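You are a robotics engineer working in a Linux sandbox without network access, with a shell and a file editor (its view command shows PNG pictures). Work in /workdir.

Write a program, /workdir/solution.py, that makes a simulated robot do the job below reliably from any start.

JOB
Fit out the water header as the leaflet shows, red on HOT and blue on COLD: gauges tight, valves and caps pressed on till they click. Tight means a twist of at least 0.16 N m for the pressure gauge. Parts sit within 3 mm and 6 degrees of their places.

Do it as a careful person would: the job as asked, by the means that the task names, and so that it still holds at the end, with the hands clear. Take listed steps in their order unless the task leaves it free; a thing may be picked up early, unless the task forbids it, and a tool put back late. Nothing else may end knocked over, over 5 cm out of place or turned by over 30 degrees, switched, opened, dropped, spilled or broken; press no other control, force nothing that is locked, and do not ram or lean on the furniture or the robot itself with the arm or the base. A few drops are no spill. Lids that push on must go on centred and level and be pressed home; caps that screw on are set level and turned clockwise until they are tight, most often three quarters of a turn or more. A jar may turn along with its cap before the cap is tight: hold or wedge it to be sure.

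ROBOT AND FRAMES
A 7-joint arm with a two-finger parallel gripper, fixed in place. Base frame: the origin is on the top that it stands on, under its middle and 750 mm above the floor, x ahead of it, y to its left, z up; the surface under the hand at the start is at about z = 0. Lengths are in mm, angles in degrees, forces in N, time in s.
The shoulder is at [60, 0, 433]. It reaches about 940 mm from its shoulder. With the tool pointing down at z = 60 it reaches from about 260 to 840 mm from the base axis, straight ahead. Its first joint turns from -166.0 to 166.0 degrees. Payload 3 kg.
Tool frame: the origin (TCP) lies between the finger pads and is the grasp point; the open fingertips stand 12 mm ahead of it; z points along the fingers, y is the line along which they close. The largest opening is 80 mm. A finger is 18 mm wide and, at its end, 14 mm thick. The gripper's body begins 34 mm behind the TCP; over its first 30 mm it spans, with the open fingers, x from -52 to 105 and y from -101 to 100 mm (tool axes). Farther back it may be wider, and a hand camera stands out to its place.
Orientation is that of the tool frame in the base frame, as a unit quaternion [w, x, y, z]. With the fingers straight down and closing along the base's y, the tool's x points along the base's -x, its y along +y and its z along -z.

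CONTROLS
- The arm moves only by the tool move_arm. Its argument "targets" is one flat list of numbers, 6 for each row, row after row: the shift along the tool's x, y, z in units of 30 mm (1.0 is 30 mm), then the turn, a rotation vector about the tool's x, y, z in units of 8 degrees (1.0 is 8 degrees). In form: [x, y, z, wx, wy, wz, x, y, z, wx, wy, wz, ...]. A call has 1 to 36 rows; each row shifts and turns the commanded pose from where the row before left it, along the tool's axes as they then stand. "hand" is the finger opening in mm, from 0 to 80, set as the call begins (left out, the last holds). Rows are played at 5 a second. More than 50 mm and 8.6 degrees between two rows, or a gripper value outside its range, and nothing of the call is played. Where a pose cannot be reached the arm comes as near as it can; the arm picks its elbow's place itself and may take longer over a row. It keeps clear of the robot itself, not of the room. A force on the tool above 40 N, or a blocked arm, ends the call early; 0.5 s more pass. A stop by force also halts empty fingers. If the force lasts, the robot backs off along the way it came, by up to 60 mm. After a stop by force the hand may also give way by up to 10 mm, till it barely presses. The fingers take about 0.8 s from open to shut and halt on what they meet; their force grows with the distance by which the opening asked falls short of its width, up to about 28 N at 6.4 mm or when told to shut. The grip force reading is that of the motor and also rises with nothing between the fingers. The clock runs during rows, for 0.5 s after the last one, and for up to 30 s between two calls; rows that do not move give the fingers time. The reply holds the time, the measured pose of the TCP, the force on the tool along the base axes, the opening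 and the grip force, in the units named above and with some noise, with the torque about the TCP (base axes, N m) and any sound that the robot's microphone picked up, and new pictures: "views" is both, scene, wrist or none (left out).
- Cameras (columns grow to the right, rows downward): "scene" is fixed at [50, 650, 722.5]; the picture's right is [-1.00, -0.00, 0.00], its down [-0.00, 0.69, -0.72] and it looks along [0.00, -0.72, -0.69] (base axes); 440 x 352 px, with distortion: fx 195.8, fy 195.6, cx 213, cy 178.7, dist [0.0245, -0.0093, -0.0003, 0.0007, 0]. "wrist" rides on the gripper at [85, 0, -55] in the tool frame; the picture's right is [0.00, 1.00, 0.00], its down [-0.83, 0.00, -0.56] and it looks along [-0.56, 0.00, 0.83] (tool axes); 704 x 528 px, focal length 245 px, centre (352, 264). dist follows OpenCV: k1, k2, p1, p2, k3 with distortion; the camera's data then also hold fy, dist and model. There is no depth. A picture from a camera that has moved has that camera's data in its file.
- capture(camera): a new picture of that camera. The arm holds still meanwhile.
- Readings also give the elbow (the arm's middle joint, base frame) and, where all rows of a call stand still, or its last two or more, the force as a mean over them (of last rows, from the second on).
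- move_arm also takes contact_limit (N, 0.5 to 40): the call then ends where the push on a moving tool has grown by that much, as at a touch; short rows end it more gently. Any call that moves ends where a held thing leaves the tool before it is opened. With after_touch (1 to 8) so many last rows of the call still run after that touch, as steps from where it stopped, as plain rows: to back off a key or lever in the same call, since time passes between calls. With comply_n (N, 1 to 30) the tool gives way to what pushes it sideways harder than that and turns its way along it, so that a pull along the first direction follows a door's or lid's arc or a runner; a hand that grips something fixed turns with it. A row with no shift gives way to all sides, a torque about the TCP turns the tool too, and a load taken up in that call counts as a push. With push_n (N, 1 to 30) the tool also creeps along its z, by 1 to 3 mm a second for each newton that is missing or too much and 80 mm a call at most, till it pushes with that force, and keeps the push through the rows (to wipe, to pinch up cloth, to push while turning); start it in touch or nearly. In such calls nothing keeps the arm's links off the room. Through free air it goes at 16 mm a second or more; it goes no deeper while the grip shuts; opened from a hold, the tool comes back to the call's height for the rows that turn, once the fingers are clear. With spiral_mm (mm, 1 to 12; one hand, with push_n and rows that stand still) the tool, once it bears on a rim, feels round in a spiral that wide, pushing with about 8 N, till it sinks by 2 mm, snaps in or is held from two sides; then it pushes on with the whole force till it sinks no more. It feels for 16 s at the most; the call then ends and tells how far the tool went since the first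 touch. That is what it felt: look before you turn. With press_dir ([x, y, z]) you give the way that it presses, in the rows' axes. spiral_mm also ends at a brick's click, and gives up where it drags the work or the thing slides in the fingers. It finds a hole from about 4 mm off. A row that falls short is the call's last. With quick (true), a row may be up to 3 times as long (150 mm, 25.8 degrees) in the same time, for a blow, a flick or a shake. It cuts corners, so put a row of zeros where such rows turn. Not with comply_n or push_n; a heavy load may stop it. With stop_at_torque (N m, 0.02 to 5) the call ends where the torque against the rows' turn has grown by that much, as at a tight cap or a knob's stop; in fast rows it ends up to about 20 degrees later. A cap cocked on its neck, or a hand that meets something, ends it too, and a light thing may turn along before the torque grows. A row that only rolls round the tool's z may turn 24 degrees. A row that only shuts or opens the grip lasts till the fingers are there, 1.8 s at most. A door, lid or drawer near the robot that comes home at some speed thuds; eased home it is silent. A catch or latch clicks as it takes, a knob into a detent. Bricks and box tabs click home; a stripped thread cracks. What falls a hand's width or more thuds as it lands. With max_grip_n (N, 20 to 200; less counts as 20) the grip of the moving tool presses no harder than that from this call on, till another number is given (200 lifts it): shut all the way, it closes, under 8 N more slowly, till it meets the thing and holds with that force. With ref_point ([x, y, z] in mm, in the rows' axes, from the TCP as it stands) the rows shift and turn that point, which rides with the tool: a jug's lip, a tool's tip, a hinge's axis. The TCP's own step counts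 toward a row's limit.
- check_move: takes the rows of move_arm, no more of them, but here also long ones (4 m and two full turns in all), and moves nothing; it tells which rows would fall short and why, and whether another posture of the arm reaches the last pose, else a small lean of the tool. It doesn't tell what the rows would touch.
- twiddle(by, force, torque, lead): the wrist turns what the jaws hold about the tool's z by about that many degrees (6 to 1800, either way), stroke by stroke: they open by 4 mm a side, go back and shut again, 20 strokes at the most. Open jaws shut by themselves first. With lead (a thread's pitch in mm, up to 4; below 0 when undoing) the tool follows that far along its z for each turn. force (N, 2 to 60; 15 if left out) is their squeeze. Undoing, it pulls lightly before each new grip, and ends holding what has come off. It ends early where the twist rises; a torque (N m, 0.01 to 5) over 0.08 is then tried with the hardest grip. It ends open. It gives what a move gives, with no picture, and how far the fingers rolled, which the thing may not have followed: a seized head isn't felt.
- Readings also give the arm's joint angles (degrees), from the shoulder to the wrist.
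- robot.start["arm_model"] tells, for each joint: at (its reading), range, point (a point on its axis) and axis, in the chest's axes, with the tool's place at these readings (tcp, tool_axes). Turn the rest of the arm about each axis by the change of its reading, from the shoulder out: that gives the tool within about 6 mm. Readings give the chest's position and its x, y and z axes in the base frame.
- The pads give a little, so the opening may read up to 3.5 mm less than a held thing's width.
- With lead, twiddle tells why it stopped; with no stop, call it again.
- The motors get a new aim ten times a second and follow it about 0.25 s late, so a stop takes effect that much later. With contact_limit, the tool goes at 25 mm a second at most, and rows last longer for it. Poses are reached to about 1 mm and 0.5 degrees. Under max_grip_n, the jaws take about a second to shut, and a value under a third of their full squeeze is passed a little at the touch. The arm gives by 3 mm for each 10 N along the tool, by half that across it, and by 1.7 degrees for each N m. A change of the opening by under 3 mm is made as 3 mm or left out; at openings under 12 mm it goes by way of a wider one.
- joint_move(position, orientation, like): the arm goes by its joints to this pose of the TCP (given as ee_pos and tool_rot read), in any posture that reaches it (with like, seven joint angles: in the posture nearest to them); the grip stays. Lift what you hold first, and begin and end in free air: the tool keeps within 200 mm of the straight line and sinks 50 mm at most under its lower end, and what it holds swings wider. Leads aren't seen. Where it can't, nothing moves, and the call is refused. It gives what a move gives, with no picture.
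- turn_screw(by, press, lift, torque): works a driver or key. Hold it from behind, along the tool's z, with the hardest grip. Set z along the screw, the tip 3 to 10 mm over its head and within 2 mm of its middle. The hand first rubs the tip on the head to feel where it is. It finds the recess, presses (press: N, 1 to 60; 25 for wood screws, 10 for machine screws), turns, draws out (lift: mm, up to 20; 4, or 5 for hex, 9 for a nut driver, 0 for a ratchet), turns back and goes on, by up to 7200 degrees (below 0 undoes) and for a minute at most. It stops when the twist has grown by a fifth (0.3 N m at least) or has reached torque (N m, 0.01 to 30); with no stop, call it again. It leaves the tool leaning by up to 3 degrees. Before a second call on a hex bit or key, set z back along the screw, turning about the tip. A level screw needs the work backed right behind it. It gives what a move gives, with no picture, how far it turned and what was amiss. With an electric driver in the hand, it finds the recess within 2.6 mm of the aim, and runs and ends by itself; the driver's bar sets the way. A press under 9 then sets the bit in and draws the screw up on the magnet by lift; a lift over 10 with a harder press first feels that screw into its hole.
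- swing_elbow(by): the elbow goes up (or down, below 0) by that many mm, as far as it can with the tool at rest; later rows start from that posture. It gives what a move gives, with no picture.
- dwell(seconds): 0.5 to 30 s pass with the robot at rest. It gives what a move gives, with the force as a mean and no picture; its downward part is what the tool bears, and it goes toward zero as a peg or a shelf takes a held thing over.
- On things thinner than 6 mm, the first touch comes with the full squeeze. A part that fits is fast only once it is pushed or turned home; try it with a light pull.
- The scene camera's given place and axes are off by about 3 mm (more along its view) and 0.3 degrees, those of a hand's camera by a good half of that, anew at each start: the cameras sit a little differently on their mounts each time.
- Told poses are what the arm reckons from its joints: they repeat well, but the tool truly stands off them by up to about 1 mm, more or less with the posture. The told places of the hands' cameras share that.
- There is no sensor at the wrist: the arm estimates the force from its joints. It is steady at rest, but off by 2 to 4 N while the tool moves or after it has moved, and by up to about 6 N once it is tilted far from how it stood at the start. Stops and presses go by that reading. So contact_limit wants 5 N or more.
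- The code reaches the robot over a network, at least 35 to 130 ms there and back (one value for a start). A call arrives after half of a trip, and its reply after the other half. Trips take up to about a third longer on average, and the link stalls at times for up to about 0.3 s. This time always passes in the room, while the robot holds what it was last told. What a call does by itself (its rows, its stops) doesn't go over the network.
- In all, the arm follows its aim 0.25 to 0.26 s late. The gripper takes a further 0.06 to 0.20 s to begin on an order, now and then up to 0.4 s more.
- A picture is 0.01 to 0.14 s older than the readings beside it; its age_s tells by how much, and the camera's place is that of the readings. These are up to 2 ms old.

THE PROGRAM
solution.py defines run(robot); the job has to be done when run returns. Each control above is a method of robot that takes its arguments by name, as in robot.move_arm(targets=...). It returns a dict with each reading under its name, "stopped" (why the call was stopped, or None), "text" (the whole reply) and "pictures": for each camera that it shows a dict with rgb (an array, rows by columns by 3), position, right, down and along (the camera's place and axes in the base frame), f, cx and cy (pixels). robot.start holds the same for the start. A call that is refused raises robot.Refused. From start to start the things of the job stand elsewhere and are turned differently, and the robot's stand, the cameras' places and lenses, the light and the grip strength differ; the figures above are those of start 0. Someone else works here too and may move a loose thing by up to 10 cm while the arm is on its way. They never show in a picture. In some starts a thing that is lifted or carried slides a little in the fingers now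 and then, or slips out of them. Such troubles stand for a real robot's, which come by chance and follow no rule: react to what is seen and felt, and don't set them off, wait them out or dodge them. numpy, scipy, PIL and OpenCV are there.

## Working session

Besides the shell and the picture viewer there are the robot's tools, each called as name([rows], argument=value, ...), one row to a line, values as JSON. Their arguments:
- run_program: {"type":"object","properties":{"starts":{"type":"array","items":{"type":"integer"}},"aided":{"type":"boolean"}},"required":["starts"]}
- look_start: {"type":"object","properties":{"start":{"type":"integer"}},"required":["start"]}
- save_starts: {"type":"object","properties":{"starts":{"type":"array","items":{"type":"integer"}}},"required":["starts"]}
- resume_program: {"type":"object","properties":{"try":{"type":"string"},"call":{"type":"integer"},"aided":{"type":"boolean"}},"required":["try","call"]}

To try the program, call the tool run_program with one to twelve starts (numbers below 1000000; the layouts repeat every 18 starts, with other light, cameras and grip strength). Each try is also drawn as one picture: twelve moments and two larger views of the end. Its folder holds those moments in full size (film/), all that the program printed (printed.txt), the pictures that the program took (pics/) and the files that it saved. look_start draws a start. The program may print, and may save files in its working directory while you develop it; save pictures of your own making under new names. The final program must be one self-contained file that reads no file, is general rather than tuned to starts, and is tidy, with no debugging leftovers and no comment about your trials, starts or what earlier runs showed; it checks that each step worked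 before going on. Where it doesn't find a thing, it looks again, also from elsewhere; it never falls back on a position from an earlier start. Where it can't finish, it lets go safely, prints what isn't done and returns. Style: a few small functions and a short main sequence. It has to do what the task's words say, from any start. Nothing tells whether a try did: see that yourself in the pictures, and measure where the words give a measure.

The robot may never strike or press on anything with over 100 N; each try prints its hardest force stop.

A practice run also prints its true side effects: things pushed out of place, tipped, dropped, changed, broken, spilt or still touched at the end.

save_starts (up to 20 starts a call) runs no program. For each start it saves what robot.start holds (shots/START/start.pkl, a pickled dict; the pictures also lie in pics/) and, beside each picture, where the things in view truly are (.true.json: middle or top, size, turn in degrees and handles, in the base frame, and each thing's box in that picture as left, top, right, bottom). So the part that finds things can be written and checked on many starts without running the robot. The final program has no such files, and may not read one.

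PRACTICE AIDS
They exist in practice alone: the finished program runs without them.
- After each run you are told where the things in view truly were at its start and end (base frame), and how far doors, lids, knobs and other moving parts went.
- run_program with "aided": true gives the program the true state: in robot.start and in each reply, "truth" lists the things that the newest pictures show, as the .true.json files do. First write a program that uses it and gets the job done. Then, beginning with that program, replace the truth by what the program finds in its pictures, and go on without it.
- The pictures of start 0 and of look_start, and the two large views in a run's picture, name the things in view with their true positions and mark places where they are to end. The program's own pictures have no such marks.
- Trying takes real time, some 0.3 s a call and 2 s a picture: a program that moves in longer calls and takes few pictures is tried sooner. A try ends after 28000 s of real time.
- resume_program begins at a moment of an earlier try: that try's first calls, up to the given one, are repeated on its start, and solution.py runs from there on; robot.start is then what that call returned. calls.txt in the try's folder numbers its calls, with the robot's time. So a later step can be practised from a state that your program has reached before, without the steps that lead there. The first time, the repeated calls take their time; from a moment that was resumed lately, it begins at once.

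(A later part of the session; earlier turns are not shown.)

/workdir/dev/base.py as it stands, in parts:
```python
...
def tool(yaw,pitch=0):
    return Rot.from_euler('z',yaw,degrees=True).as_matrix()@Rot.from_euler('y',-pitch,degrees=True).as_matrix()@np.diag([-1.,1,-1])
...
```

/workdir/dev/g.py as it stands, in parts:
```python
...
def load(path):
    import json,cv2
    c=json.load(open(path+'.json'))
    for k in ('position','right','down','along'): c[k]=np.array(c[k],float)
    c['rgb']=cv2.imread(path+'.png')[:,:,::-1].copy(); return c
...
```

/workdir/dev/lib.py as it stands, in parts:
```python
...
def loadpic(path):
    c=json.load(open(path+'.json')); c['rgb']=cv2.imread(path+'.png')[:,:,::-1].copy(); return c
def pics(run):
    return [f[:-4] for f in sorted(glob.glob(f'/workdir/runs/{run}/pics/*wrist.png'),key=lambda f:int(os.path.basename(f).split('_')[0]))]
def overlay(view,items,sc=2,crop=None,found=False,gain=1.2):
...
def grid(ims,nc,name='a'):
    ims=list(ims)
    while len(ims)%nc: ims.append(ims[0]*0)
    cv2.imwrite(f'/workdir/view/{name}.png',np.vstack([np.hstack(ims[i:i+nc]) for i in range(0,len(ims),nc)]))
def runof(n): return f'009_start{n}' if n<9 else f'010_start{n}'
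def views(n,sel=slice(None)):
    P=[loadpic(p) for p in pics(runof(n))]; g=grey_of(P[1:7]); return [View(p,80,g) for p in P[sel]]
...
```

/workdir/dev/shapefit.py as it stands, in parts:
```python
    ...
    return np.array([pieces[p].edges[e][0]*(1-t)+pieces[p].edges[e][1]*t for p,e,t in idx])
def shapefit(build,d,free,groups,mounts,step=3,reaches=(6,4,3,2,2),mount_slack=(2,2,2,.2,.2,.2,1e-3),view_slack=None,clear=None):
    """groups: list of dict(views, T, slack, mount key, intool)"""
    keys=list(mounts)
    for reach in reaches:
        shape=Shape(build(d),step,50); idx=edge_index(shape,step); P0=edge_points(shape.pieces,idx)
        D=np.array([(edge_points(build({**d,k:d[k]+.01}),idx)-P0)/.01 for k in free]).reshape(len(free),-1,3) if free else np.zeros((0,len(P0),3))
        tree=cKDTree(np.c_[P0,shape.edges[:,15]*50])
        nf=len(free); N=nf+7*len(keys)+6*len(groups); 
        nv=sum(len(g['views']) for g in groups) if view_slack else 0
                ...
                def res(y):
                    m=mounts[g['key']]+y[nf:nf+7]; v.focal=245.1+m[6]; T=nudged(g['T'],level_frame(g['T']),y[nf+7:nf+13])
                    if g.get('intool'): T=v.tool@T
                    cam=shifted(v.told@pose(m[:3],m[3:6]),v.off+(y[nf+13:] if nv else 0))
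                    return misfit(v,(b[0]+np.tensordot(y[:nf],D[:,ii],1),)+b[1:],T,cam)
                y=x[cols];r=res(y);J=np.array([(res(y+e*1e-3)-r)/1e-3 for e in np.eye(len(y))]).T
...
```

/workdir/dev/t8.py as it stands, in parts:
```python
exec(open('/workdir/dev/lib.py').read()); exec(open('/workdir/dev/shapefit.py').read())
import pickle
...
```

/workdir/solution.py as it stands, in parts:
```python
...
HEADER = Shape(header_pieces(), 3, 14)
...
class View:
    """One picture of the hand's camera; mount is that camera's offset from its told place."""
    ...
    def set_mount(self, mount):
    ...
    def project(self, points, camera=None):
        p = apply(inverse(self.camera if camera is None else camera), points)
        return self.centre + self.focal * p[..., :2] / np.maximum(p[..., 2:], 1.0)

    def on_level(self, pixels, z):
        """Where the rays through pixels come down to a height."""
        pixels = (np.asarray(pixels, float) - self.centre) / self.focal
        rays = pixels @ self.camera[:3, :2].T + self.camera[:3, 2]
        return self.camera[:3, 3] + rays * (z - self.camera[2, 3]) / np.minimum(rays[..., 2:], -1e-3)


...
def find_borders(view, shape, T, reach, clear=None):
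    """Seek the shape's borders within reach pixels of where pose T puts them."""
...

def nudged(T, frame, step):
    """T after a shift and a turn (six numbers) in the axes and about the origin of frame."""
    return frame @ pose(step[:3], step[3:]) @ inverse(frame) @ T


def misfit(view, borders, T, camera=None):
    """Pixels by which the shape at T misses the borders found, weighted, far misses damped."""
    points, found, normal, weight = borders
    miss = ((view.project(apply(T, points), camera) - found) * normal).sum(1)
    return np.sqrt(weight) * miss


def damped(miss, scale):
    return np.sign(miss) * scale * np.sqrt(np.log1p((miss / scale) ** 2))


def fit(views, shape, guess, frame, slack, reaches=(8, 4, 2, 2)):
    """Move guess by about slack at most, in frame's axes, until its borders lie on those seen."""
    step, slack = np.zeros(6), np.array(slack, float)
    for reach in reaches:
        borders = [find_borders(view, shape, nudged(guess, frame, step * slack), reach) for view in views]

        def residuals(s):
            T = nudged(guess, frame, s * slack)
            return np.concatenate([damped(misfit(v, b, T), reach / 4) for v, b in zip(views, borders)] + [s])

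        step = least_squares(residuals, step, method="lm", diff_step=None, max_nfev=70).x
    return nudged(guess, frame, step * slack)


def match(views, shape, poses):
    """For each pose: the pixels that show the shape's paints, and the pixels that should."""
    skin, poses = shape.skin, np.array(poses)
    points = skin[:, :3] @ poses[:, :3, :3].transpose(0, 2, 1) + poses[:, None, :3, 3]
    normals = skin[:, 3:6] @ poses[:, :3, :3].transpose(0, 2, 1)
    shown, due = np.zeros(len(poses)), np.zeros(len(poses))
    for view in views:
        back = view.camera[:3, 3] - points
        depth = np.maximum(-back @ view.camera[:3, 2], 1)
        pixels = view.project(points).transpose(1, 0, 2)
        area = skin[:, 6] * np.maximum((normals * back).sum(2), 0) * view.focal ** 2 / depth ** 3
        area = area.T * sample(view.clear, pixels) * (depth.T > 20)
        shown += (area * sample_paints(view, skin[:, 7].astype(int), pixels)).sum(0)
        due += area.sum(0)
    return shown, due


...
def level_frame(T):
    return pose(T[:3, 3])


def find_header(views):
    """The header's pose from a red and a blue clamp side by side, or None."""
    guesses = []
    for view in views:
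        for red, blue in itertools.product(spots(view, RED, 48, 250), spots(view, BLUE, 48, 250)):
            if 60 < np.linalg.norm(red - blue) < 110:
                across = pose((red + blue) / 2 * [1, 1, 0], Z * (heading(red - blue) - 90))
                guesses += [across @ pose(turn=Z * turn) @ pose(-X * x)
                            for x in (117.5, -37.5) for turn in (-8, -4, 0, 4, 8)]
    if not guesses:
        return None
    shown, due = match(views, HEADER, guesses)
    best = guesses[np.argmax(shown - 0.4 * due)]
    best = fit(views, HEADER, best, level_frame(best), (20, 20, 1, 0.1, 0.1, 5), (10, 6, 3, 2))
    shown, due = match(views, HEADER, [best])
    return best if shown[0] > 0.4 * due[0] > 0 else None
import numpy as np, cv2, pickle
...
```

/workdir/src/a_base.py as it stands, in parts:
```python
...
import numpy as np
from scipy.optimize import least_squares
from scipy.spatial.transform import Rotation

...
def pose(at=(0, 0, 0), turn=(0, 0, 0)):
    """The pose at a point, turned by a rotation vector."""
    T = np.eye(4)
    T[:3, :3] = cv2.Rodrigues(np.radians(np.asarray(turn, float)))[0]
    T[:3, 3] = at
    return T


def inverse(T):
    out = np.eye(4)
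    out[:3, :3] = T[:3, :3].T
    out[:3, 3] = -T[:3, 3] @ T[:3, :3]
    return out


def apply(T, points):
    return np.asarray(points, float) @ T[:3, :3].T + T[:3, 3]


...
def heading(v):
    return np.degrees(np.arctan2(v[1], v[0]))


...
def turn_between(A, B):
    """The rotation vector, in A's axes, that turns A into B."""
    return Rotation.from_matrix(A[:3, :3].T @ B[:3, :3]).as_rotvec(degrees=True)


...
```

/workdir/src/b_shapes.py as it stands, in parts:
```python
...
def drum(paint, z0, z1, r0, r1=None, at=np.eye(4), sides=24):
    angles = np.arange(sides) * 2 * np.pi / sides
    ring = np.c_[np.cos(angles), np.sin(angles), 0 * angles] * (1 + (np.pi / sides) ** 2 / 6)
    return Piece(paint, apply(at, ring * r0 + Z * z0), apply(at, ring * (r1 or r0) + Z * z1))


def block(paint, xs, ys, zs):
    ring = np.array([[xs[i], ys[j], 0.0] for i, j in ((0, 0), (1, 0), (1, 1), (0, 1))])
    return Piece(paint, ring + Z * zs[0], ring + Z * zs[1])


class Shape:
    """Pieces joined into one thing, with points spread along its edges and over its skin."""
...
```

View /workdir/view/b.png

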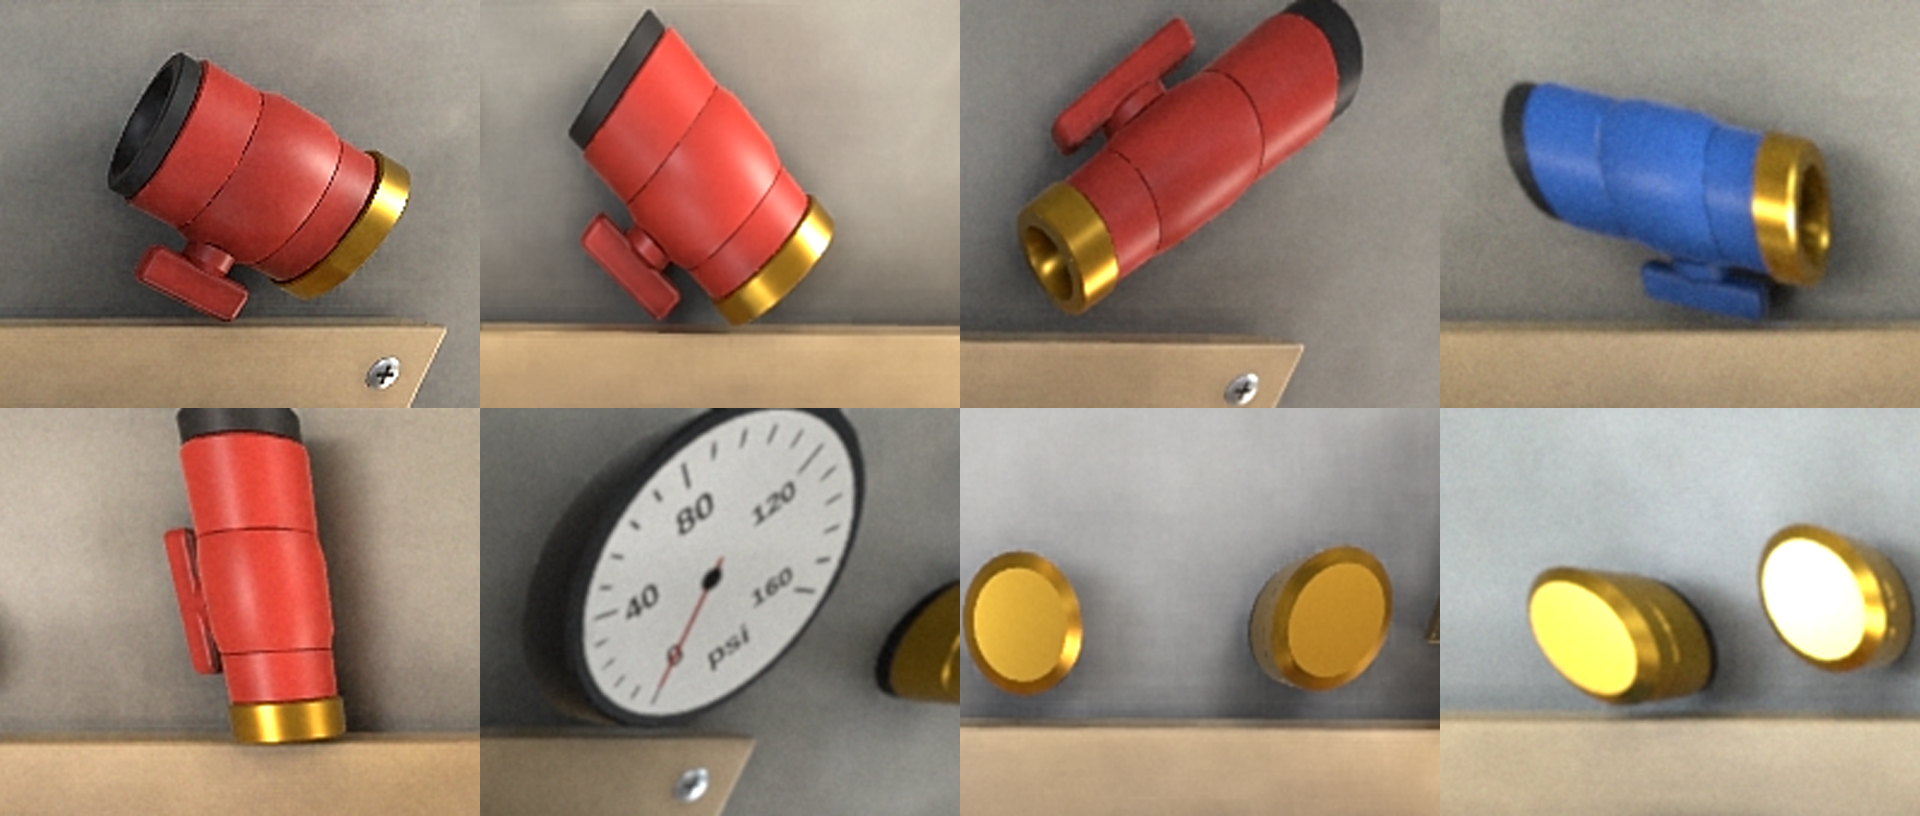

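View /workdir/view/a.png

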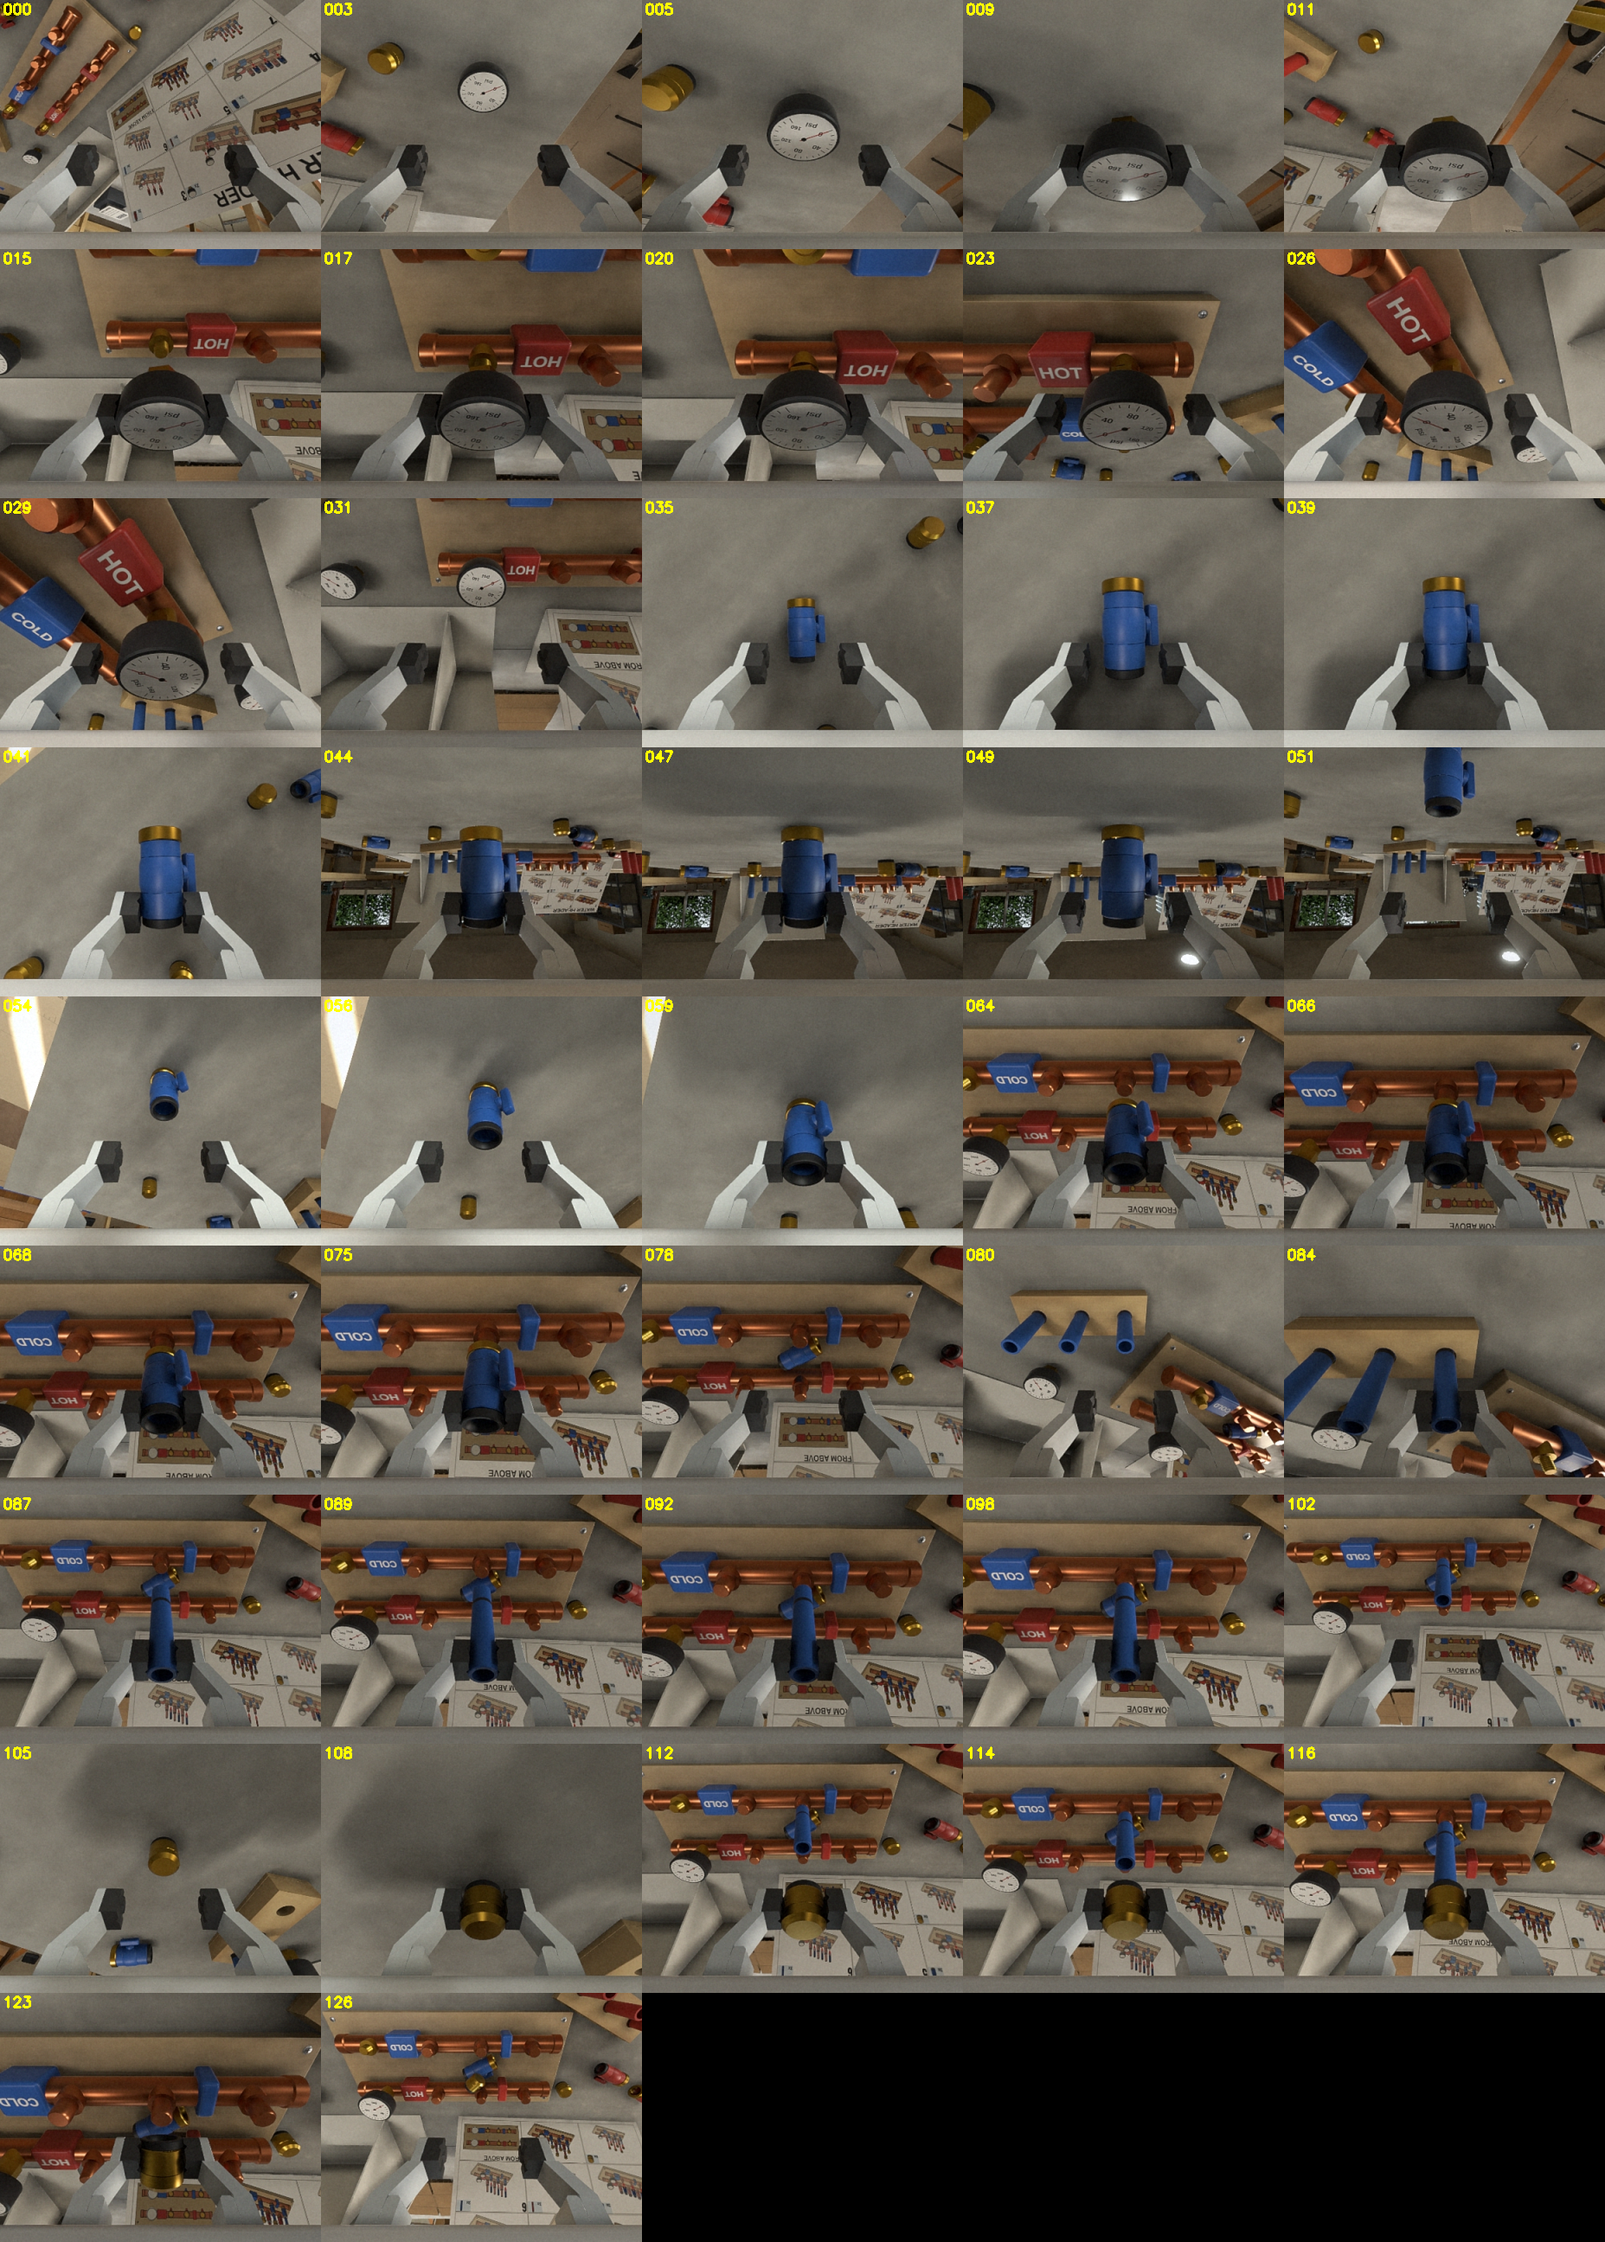

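```bash
cd /workdir; python3 - <<'E'
s=open('src/d_vision.py').read()
a=s.index('def nudged'); b=s.index('def match')
s=s[:a]+'''def nudged(T, frame, step):
    """T after a shift and a turn (six numbers) in the axes and about the origin of frame."""
    return frame @ pose(step[:3], step[3:]) @ inverse(frame) @ T


def misfit(view, borders, T):
    """Pixels by which the shape at T misses the borders found, weighted."""
    points, found, normal, weight = borders
    return np.sqrt(weight) * ((view.project(apply(T, points)) - found) * normal).sum(1)


def adjust(views, shape, placed, slack, reaches):
    """The step, of about slack at most, with which placed(view, step) lays the shape on its borders."""
    step, slack = np.zeros(len(slack)), np.array(slack, float)
    for reach in reaches:
        borders = [find_borders(view, shape, placed(view, step * slack), reach) for view in views]

        def misses(s):
            return np.concatenate([misfit(v, b, placed(v, s * slack)) for v, b in zip(views, borders)])

        for _ in range(3):
            miss = misses(step)
            slope = np.array([misses(step + 1e-3 * e) - miss for e in np.eye(len(step))]) / 1e-3
            trusted = slope / (1 + (4 * miss / reach) ** 2)
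            step -= np.linalg.solve(trusted @ slope.T + np.eye(len(step)), trusted @ miss + step)
    return step * slack


def fit(views, shape, guess, frame, slack, reaches=(8, 4, 2, 2)):
    """The pose near guess that the views show; slack is given in frame's axes."""
    return nudged(guess, frame, adjust(views, shape, lambda _, s: nudged(guess, frame, s), slack, reaches))


def calibrate(views, header):
    """The header's pose and the camera's mount, from views in which the camera sits as told."""
    def level(s):
        return header @ pose((s[0], s[1], 0), Z * s[2])

    def placed(view, s):
        return view.camera @ inverse(view.told @ pose(s[3:6], s[6:])) @ level(s)

    step = adjust(views, HEADER, placed, (5, 5, 1, 1, 1, 1.5, 0.1, 0.1, 0.1), (8, 5, 3, 2, 2))
    return level(step), pose(step[3:6], step[6:])


'''+s[b:]
s=s.replace("    best = fit(views, HEADER, best, level_frame(best), (20, 20, 1, 0.1, 0.1, 5), (10, 6, 3, 2))\n    shown, due = match(views, HEADER, [best])\n    return best if shown[0] > 0.4 * due[0] > 0 else None",
"    best = fit(views, HEADER, best, level_frame(best), (20, 20, 1, 0.01, 0.01, 5), (10, 6, 3, 2))\n    shown, due = match(views, HEADER, [best])\n    return pose(best[:3, 3] * [1, 1, 0], Z * heading(best[:, 0])) if shown[0] > 0.4 * due[0] > 0 else None")
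s=s.replace("from scipy.optimize import least_squares\n","")
open('src/d_vision.py','w').write(s)
s=open('src/a_base.py').read().replace("from scipy.optimize import least_squares\n",""); open('src/a_base.py','w').write(s)
s=open('dev/shapefit.py').read()
s=s.replace("return misfit(v,(b[0]+np.tensordot(y[:nf],D[:,ii],1),)+b[1:],T,cam)","return misfit(v,(b[0]+np.tensordot(y[:nf],D[:,ii],1),)+b[1:],v.camera@inverse(cam)@T)")
open('dev/shapefit.py','w').write(s)
E
cat > dev/t10.py <<'E'
exec(open('/workdir/dev/lib.py').read())
import pickle,time
C={}
for n in range(18):
    t=time.time();V=views(n,slice(1,10)); T=find_header(V[:6]); t1=time.time()
    H,M=calibrate(V,T); s,d=match(V,HEADER,[H]); C[n]=(H,M)
    print(n,H[:3,3],heading(H[:,0]).round(2),M[:3,3],turn_between(np.eye(4),M),s/d,round(t1-t,1),round(time.time()-t1,1))
pickle.dump(C,open('dev/calib.pkl','wb'))
E
OMP_NUM_THREADS=1 python3 dev/t10.py
cat >> dev/lib.py <<'E'
import pickle
CAL=pickle.load(open('/workdir/dev/calib.pkl','rb'))
def cviews(n,sel=slice(None)):
    V=views(n,sel)
    for v in V: v.set_mount(CAL[n][1])
    return V
def truth(n):
    out={}
    for f in glob.glob(f'/workdir/shots/{n}/pics/*.true.json'):
        t=json.load(open(f)); t=t['things'] if isinstance(t,dict) else t
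        for x in t: out[(x['name'],tuple(x.get('centre',x.get('top',[]))))]=x
    return list(out.values())
E
ls shots/1/pics; head -c 700 shots/1/pics/*scene.true.json; cat runs/007_start1/calls.txt | sed -n 20,50p | cut -c1-150
```

```text
0 [417.77 134.61   0.  ] -45.05 [-0.1  -0.04 -0.93] [ 0.01 -0.   -0.2 ] [0.67] 1.8 1.2
1 [452.91 169.13   0.  ] -45.05 [-0.88  0.73 -2.4 ] [ 0.01  0.04 -0.03] [0.69] 1.5 1.2
2 [311.11 310.73   0.  ] -45.01 [-0.66  0.7  -4.53] [ 0.2  -0.03 -0.01] [0.65] 1.3 1.2
3 [200.03 440.37   0.  ] 0.01 [ 0.62  1.07 -3.68] [ 0.07 -0.11 -0.04] [0.66] 1.2 1.2
4 [523.79  99.94   0.  ] -44.98 [-0.46  0.98  0.14] [-0.01 -0.06  0.12] [0.66] 1.3 1.2
5 [417.54 133.92   0.  ] -45.04 [ 1.35 -0.61  0.79] [ 0.37 -0.19 -0.2 ] [0.67] 1.2 1.2
6 [417.57 204.1    0.  ] -45.01 [-1.89  0.81  0.1 ] [-0.   -0.15  0.09] [0.68] 1.5 1.2
7 [ 439.47 -249.65    0.  ] -90.01 [ 1.51  0.01 -0.68] [-0.11 -0.04  0.03] [0.67] 1.2 1.2
8 [439.73  98.69   0.  ] -89.98 [-1.56  0.66  1.23] [ 0.01  0.15 -0.04] [0.67] 1.3 1.2
9 [ 440.41 -199.83    0.  ] -90.04 [-0.27  0.28 -0.98] [ 0.06 -0.11  0.26] [0.68] 1.2 1.2
10 [440.9   99.71   0.  ] -90.02 [1.82 1.35 3.92] [-0.14 -0.12  0.1 ] [0.67] 1.4 1.2
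11 [453.35 169.1    0.  ] -44.97 [ 0.58 -0.21  0.19] [ 0.14 -0.04 -0.07] [0.67] 1.4 1.1
12 [440.29 -99.54   0.  ] -90.08 [1.63 0.02 0.66] [-0.04 -0.17  0.16] [0.68] 1.3 1.1
13 [522.53  99.19   0.  ] -45.06 [0.12 0.43 0.5 ] [-0.46  0.03 -0.12] [0.68] 1.3 1.2
14 [487.67 133.77   0.  ] -45.01 [0.65 0.19 0.53] [-0.07 -0.05  0.08] [0.66] 1.5 1.2
15 [ 439.58 -151.02    0.  ] -90.12 [ 0.73  0.3  -0.83] [ 0.07 -0.29 -0.15] [0.66] 1.4 1.2
16 [381.73 169.23   0.  ] -44.98 [-0.62 -0.85  0.02] [-0.26 -0.1  -0.  ] [0.69] 1.3 1.3
17 [ 439.41 -249.77    0.  ] -90.02 [-1.92  0.32 -1.49] [ 0.06 -0.05  0.25] [0.66] 1.5 1.2
000_scene.json
000_scene.png
000_scene.true.json
000_wrist.json
000_wrist.png
000_wrist.true.json
{"time_s": 0.0, "things": [{"name": "red pipe stub", "centre": [271.0, 188.0, 45.0], "size": [16.0, 16.0, 80.0], "yaw": -70.0, "tilt": 0, "foot_top_z": [5.0, 85.0], "box": [149, 155, 156, 167]}, {"name": "red pipe stub", "centre": [255.0, 235.0, 45.0], "size": [16.0, 16.0, 80.0], "yaw": -70.0, "tilt": 0, "foot_top_z": [5.0, 85.0], "box": [145, 149, 151, 161]}, {"name": "red pipe stub", "centre": [238.0, 282.0, 45.0], "size": [16.0, 16.0, 80.0], "yaw": -70.0, "tilt": 0, "foot_top_z": [5.0, 85.0], "box": [141, 143, 147, 155]}, {"name": "blue pipe stub", "centre": [614.0, -107.0, 45.0], "size": [16.0, 16.0, 80.0], "yaw": -14.0, "tilt": 0, "foot_top_z": [5.0, 85.0], "box": [243, 195, 250, 208]},20 99.5 s twiddle
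21 99.6 s capture
22 112.6 s twiddle
23 112.7 s capture
24 116.5 s move_arm
25 116.5 s capture
26 118.3 s move_arm
27 120.1 s move_arm
28 120.2 s capture
29 121.6 s move_arm
30 121.7 s capture
31 122.9 s move_arm
32 123.0 s capture
33 124.2 s move_arm
34 124.3 s capture
35 128.4 s move_arm
36 128.5 s capture
37 130.2 s move_arm
38 132.0 s move_arm
39 132.1 s capture
40 133.3 s move_arm
41 133.4 s capture
42 134.4 s move_arm
43 134.5 s capture
44 137.1 s move_arm
45 137.2 s capture
46 138.0 s move_arm
47 138.1 s capture
48 139.1 s move_arm
49 140.3 s move_arm
50 140.4 s capture
```

```bash
cd /workdir; cat > dev/models.py <<'E'
def valve_pieces(d,paint=BLUE):
    lever=pose((0,0,d['lz']),Y*90)
    return [drum(BRASS,0,1,d['rb']-1,d['rb']),drum(BRASS,1,d['b'],d['rb']),drum(paint,d['b'],d['z1'],d['r']),
      drum(paint,d['z1'],d['z1']+6,d['r1'],d['rm']),drum(paint,d['z1']+6,d['z2']-6,d['rm']),drum(paint,d['z2']-6,d['z2'],d['rm'],d['r1']),
      drum(paint,d['z2'],d['z3'],d['r']),drum(BLACK,d['z3'],d['top'],d['rc']),
      drum(paint,12,d['l0']+.5,d['rs'],at=lever,sides=12),block(paint,(d['l0'],d['l1']),(-d['lw'],d['lw']),(d['la'],d['lb']))]
VD=dict(rb=13.5,b=6.5,r=12.5,z1=15.,z2=36.,r1=12.7,rm=14.,z3=52.,top=57.,rc=12.,lz=25.,rs=4.,l0=18.,l1=23.,lw=3.,la=11.,lb=37.)
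def cap_pieces(d):
    return [drum(BLACK,0,d['b'],d['rc']),drum(BRASS,d['b'],d['z1'],d['r']),drum(BRASS,d['z1'],d['top'],d['r'],d['rt'])]
CD=dict(b=4.,rc=12.,r=13.,z1=24.5,top=27.,rt=10.5)
def gauge_pieces(d):
    return [drum(BRASS,0,d['b'],d['rh']),drum(BLACK,d['b'],d['top'],d['r']),drum(WHITE,d['top']-1,d['top']+.05,d['rw'])]
GD=dict(b=16.,rh=10.,r=25.,top=38.,rw=23.)
def stub_pieces(d,paint=BLUE): return [drum(paint,0,d['top'],d['r'])]
SD=dict(top=80.,r=8.)
G7=grey_of([loadpic(p) for p in pics(runof(1))[1:7]])
def v7(n,gap,run='007_start1'): return View(loadpic(f'/workdir/runs/{run}/pics/{n:03d}_wrist'),gap,G7,CAL[1][1])
def lying(at,head,roll,r=14.,mid=28.5): return pose((at[0],at[1],r),Z*head)@pose(turn=Y*90)@pose((0,0,-mid),Z*roll)
def mvec(n): M=CAL[n][1]; return np.r_[M[:3,3],turn_between(np.eye(4),M),0]
def around(v,T,z,half=75,sc=2.6,items=None):
    c=v.project(apply(T,(0,0,z))); x=int(np.clip(c[0]-half,0,704-2*half));y=int(np.clip(c[1]-half,0,528-2*half))
    return cv2.resize(overlay(v,items,sc,(x,y,x+2*half,y+2*half),found=True,gain=1.6),(390,390))
E
cat > dev/t11.py <<'E'
exec(open('/workdir/dev/lib.py').read()); exec(open('/workdir/dev/shapefit.py').read()); exec(open('/workdir/dev/models.py').read())
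print({x['name']:x['size'] for x in truth(1)})
d=dict(VD); S=Shape(valve_pieces(d))
def best(V,c):
    s,du=match(V,S,c); return c[np.argmax(s-.5*du)]
G=[]
V=[v7(35,44),v7(37,44)]
T=best(V,[lying((447+dx,-246+dy),-2,r) for dx in (-6,-3,0,3,6) for dy in (-6,-3,0,3,6) for r in range(0,360,20)]); G.append(dict(views=V,T=T))
V=[v7(n,25) for n in (39,41,44,47)]; G.append(dict(views=V,T=inverse(V[0].tool)@T,intool=1))
V=[v7(49,44),v7(51,44),v7(54,60),v7(56,60)]; T=v7(47,25).tool@G[1]['T']; G.append(dict(views=V,T=T))
V=[v7(n,24.2) for n in (64,66,68)]; G.append(dict(views=V,T=inverse(v7(59,24).tool)@T,intool=1))
for g in G: g.update(key=1,slack=(3,3,3,3,3,10))
for n,name in ((9,'blue valve'),(2,'blue valve'),(0,'blue valve'),(7,'blue valve'),(16,'blue valve')):
  Vn=cviews(n,slice(7,13))
  for x in truth(n):
    if x['name']==name and 'yaw' in x:
        V=[v for v in Vn if match([v],S,[lying(x['centre'],0,0)])[1][0]>2000]
        if len(V)<2: continue
        T=best(V,[lying(np.add(x['centre'],(dx,dy,0)),x['yaw']-90,r) for dx in (-6,-3,0,3,6) for dy in (-6,-3,0,3,6) for r in range(0,360,20)])
        G.append(dict(views=V,T=T,key=n,slack=(3,3,3,3,3,10)))
M={g['key']:mvec(g['key']) for g in G}
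import copy
for g in G:
    if g.get('intool'):
        st=adjust(g['views'],S,lambda v,s:v.tool@g['T']@pose(s[:3],s[3:]),(3,3,3,5,5,10),(8,5,3)); g['T']=g['T']@pose(st[:3],st[3:])
    else: g['T']=fit(g['views'],S,g['T'],g['T'],(3,3,3,5,5,10))
d=shapefit(valve_pieces,d,[k for k in d if k not in ('lz','rs')],G,M,step=1.5,reaches=(4,3,2,2,2),mount_slack=(2,2,2,.3,.3,.3,1e-3),fixmount=True)
print(d); S=Shape(valve_pieces(d))
for g in G: print(g['key'],len(g['views']),apply(g['T'],(0,0,0)),apply(g['T'],(0,0,57)),g['T'][:3,0])
ims=[]
for g in G:
    for v in g['views'][-2:]:
        T=v.tool@g['T'] if g.get('intool') else g['T']; ims.append(around(v,T,28,70,3,[(S,T)]))
grid(ims[:15],5)
E
python3 - <<'E'
s=open('/workdir/dev/shapefit.py').read()
s=s.replace("clear=None):","clear=None,fixmount=False):")
s=s.replace("            W=4\n","            W=4\n            if fixmount: sl[nf:nf+7*len(keys)]=1e-4; cur[nf:nf+7*len(keys)]=0\n")
open('/workdir/dev/shapefit.py','w').write(s)
E
OMP_NUM_THREADS=1 python3 dev/t11.py
```

```text
{'red pipe stub': [16.0, 16.0, 80.0], 'blue pipe stub': [16.0, 16.0, 80.0], 'red valve': [28.0, 38.0, 57.0], 'test cap': [26.0, 25.0, 27.0], 'blue valve': [28.0, 38.0, 57.0]}
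4 3572 med 0.343 >1px 0.16
3 3593 med 0.316 >1px 0.124
2 3561 med 0.295 >1px 0.106
2 3582 med 0.283 >1px 0.1
2 3573 med 0.282 >1px 0.1
{'rb': 13.72, 'b': 8.37, 'r': 12.69, 'z1': 15.86, 'z2': 38.8, 'r1': 12.75, 'rm': 13.68, 'z3': 52.05, 'top': 57.02, 'rc': 11.83, 'lz': 25.0, 'rs': 4.0, 'l0': 17.4, 'l1': 24.22, 'lw': 3.17, 'la': 14.61, 'lb': 41.08}
1 2 [ 418.67 -252.     14.83] [ 475.63 -252.93   13.14] [0.03 0.3  0.95]
1 4 [32.56 -1.16 40.06] [-10.43   0.24   2.66] [ 0.63  0.3  -0.72]
1 4 [ 342.98 -339.56    0.21] [ 343.32 -338.97   57.21] [-0.85 -0.53  0.01]
1 3 [-4.   -0.38 52.68] [-2.2   0.05 -4.29] [ 0.96 -0.28  0.03]
9 5 [ 333.25 -251.49   14.12] [ 322.18 -307.4    13.46] [ 0.96 -0.19 -0.21]
0 3 [665.73 -12.03  15.11] [624.14 -51.    14.88] [ 0.58 -0.62 -0.53]
7 3 [ 314.69 -229.64   13.5 ] [ 258.93 -241.47   14.21] [ 0.18 -0.9  -0.41]
```

View /workdir/view/a.png

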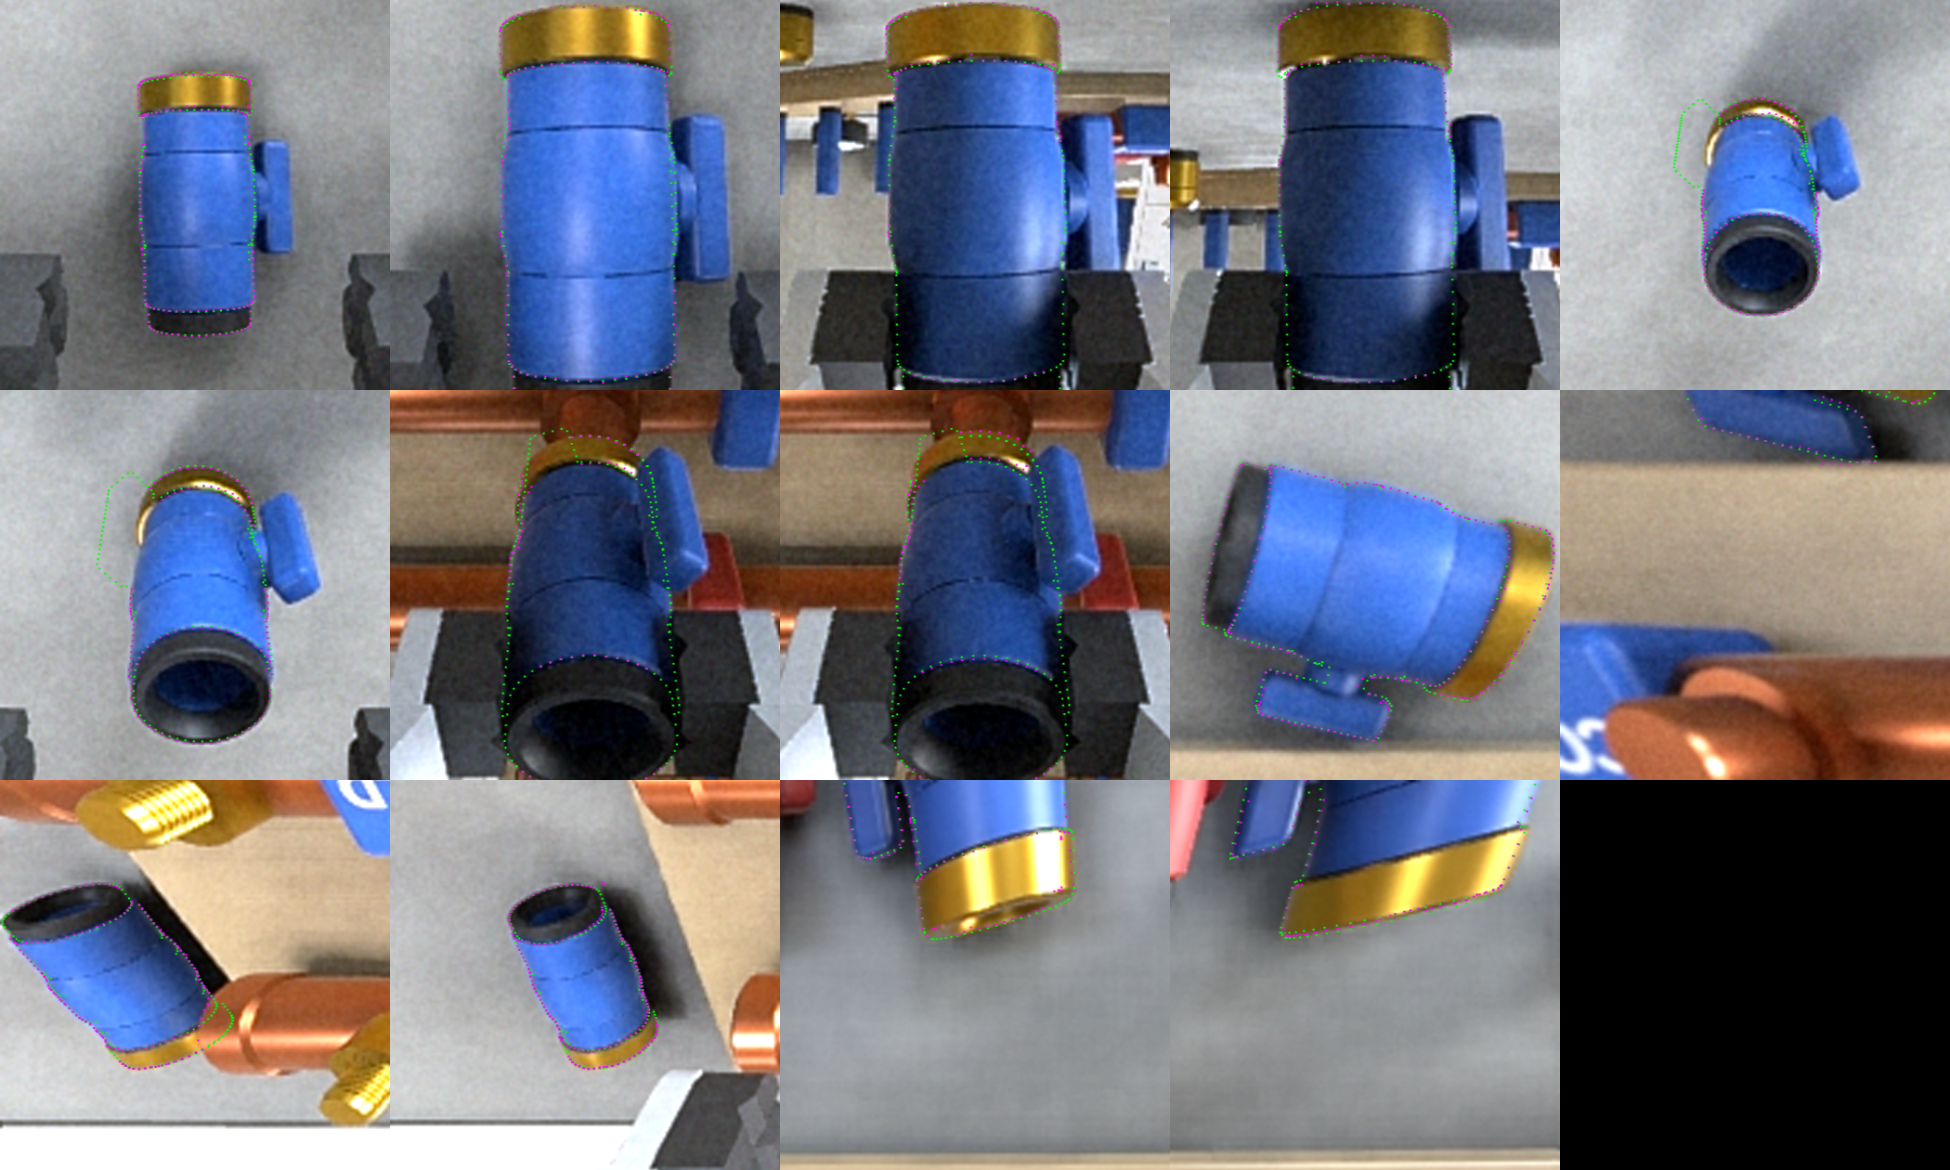

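```bash
cd /workdir; sed -i 's/for r in range(0,360,20)\]); G.append(dict(views=V,T=T))/for r in (65,-65)]); G.append(dict(views=V,T=T))/' dev/t11.py; sed -i 's/^grid(ims\[:15\],5)/grid(ims[2:8],6)/' dev/t11.py
cat >> dev/t11.py <<'E'
def run(name,build,d,free,G,z):
    S=Shape(build(d))
    for g in G:
        g.update(key=1,slack=(3,3,3,3,3,.01) if g.get('intool') else (3,3,.05,.01,.01,.01))
        if g.get('intool'):
            st=adjust(g['views'],S,lambda v,s:v.tool@g['T']@pose(s[:3],s[3:]),(3,3,3,5,5,.01),(8,5,3)); g['T']=g['T']@pose(st[:3],st[3:])
        else: g['T']=fit(g['views'],S,g['T'],g['T'],(3,3,.1,.01,.01,.01))
    d=shapefit(build,d,free,G,{1:mvec(1)},step=1.5,reaches=(4,3,2,2,2),fixmount=True); print(name,d); S=Shape(build(d))
    for g in G:
        print(g['T'][:3,3],g['T'][:3,2])
        for v in g['views'][-2:]:
            T=v.tool@g['T'] if g.get('intool') else g['T']; out.append(around(v,T,z,80 if name!='cap' else 55,3,[(S,T)]))
out=ims[2:7]
def at(v,z,p): return pose(v.on_level(p,z)*[1,1,0])
V=[v7(3,80),v7(5,80)]; T=at(V[0],38,(354,250)); print(T[:3,3])
run('gauge',gauge_pieces,dict(GD),['b','r','top','rw'],[dict(views=V,T=T),dict(views=[v7(n,49) for n in (11,15,17)],T=inverse(v7(9,49).tool)@T,intool=1)],25)
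V=[v7(105,50)]; T=pose((v7(108,25).tool[:3,3])*[1,1,0])
G=[dict(views=V,T=T),dict(views=[v7(n,25.4) for n in (112,114,116)],T=inverse(v7(108,25).tool)@T,intool=1)]
Vn=cviews(1,slice(7,13))+[v7(n,80,'004_start1') for n in (34,37,39,42,44)]+[v7(3,80),v7(5,80)]
for x in truth(1):
    if x['name']=='test cap':
        T=pose(np.multiply(x['centre'],[1,1,0])); V=[v for v in Vn if match([v],Shape(cap_pieces(CD)),[T])[1][0]>900]
        if len(V)>1: G.append(dict(views=V,T=T))
run('cap',cap_pieces,dict(CD),list(CD),G,14)
T=pose((*v7(84,15).tool[:2,3],5))
run('stub',stub_pieces,dict(SD),['r'],[dict(views=[v7(n,15.2) for n in (87,89)],T=inverse(v7(84,15).tool)@T,intool=1)],50)
grid(out[:20],5)
E
OMP_NUM_THREADS=1 python3 dev/t11.py
```

```text
{'red pipe stub': [16.0, 16.0, 80.0], 'blue pipe stub': [16.0, 16.0, 80.0], 'red valve': [28.0, 38.0, 57.0], 'test cap': [26.0, 25.0, 27.0], 'blue valve': [28.0, 38.0, 57.0]}
4 3936 med 0.347 >1px 0.167
3 4001 med 0.323 >1px 0.128
2 3982 med 0.299 >1px 0.108
2 3952 med 0.291 >1px 0.108
2 3951 med 0.292 >1px 0.108
{'rb': 13.7, 'b': 8.41, 'r': 12.71, 'z1': 15.34, 'z2': 38.74, 'r1': 12.84, 'rm': 13.62, 'z3': 52.1, 'top': 57.05, 'rc': 11.83, 'lz': 25.0, 'rs': 4.0, 'l0': 17.47, 'l1': 24.34, 'lw': 3.06, 'la': 14.9, 'lb': 41.54}
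1 2 [ 418.66 -252.01   14.51] [ 475.64 -252.95   13.31] [ 0.01  0.91 -0.42]
1 4 [32.24 -1.14 40.4 ] [-10.23   0.1    2.4 ] [-0.27  0.91  0.33]
1 4 [ 343.07 -339.29    0.19] [ 343.33 -339.04   57.19] [-0.41  0.91 -0.  ]
1 3 [-3.91 -0.45 52.69] [-2.15  0.11 -4.28] [0.12 0.99 0.01]
9 5 [ 333.2  -251.42   14.1 ] [ 322.21 -307.35   13.45] [ 0.96 -0.19 -0.23]
0 3 [665.8  -12.05  15.07] [624.17 -50.97  14.88] [ 0.58 -0.62 -0.53]
7 3 [ 314.82 -229.63   13.71] [ 259.05 -241.44   14.14] [ 0.19 -0.89 -0.41]
[ 76.51 377.89   0.  ]
4 599 med 0.318 >1px 0.085
3 611 med 0.283 >1px 0.09
2 605 med 0.272 >1px 0.104
2 608 med 0.28 >1px 0.107
2 609 med 0.274 >1px 0.103
gauge {'b': 21.97, 'rh': 10.0, 'r': 24.26, 'top': 39.24, 'rw': 23.07}
[ 77.37 379.14  -0.15] [ 0. -0.  1.]
[ 0.92  0.22 32.12] [ 0.02 -0.01 -1.  ]
4 1321 med 0.297 >1px 0.154
3 1351 med 0.291 >1px 0.13
2 1353 med 0.271 >1px 0.109
2 1356 med 0.264 >1px 0.103
2 1356 med 0.254 >1px 0.111
cap {'b': 5.19, 'rc': 12.01, 'r': 12.89, 'z1': 24.32, 'top': 27.31, 'rt': 10.03}
[ 554.24 -231.47   -0.02] [-0.  0.  1.]
[-7.   -0.09 20.38] [-0.03  0.   -1.  ]
[148.85 310.68   0.01] [-0.  0.  1.]
[300.36 112.69   0.03] [0. 0. 1.]
[377.16 328.02  -0.19] [ 0. -0.  1.]
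[ 544.14 -398.09    0.13] [0. 0. 1.]
4 133 med 0.286 >1px 0.165
3 133 med 0.229 >1px 0.135
2 125 med 0.21 >1px 0.088
2 125 med 0.208 >1px 0.088
2 125 med 0.207 >1px 0.088
stub {'top': 80.0, 'r': 7.71}
[ 8.42 -0.89 72.57] [-0.15  0.01 -0.99]
```

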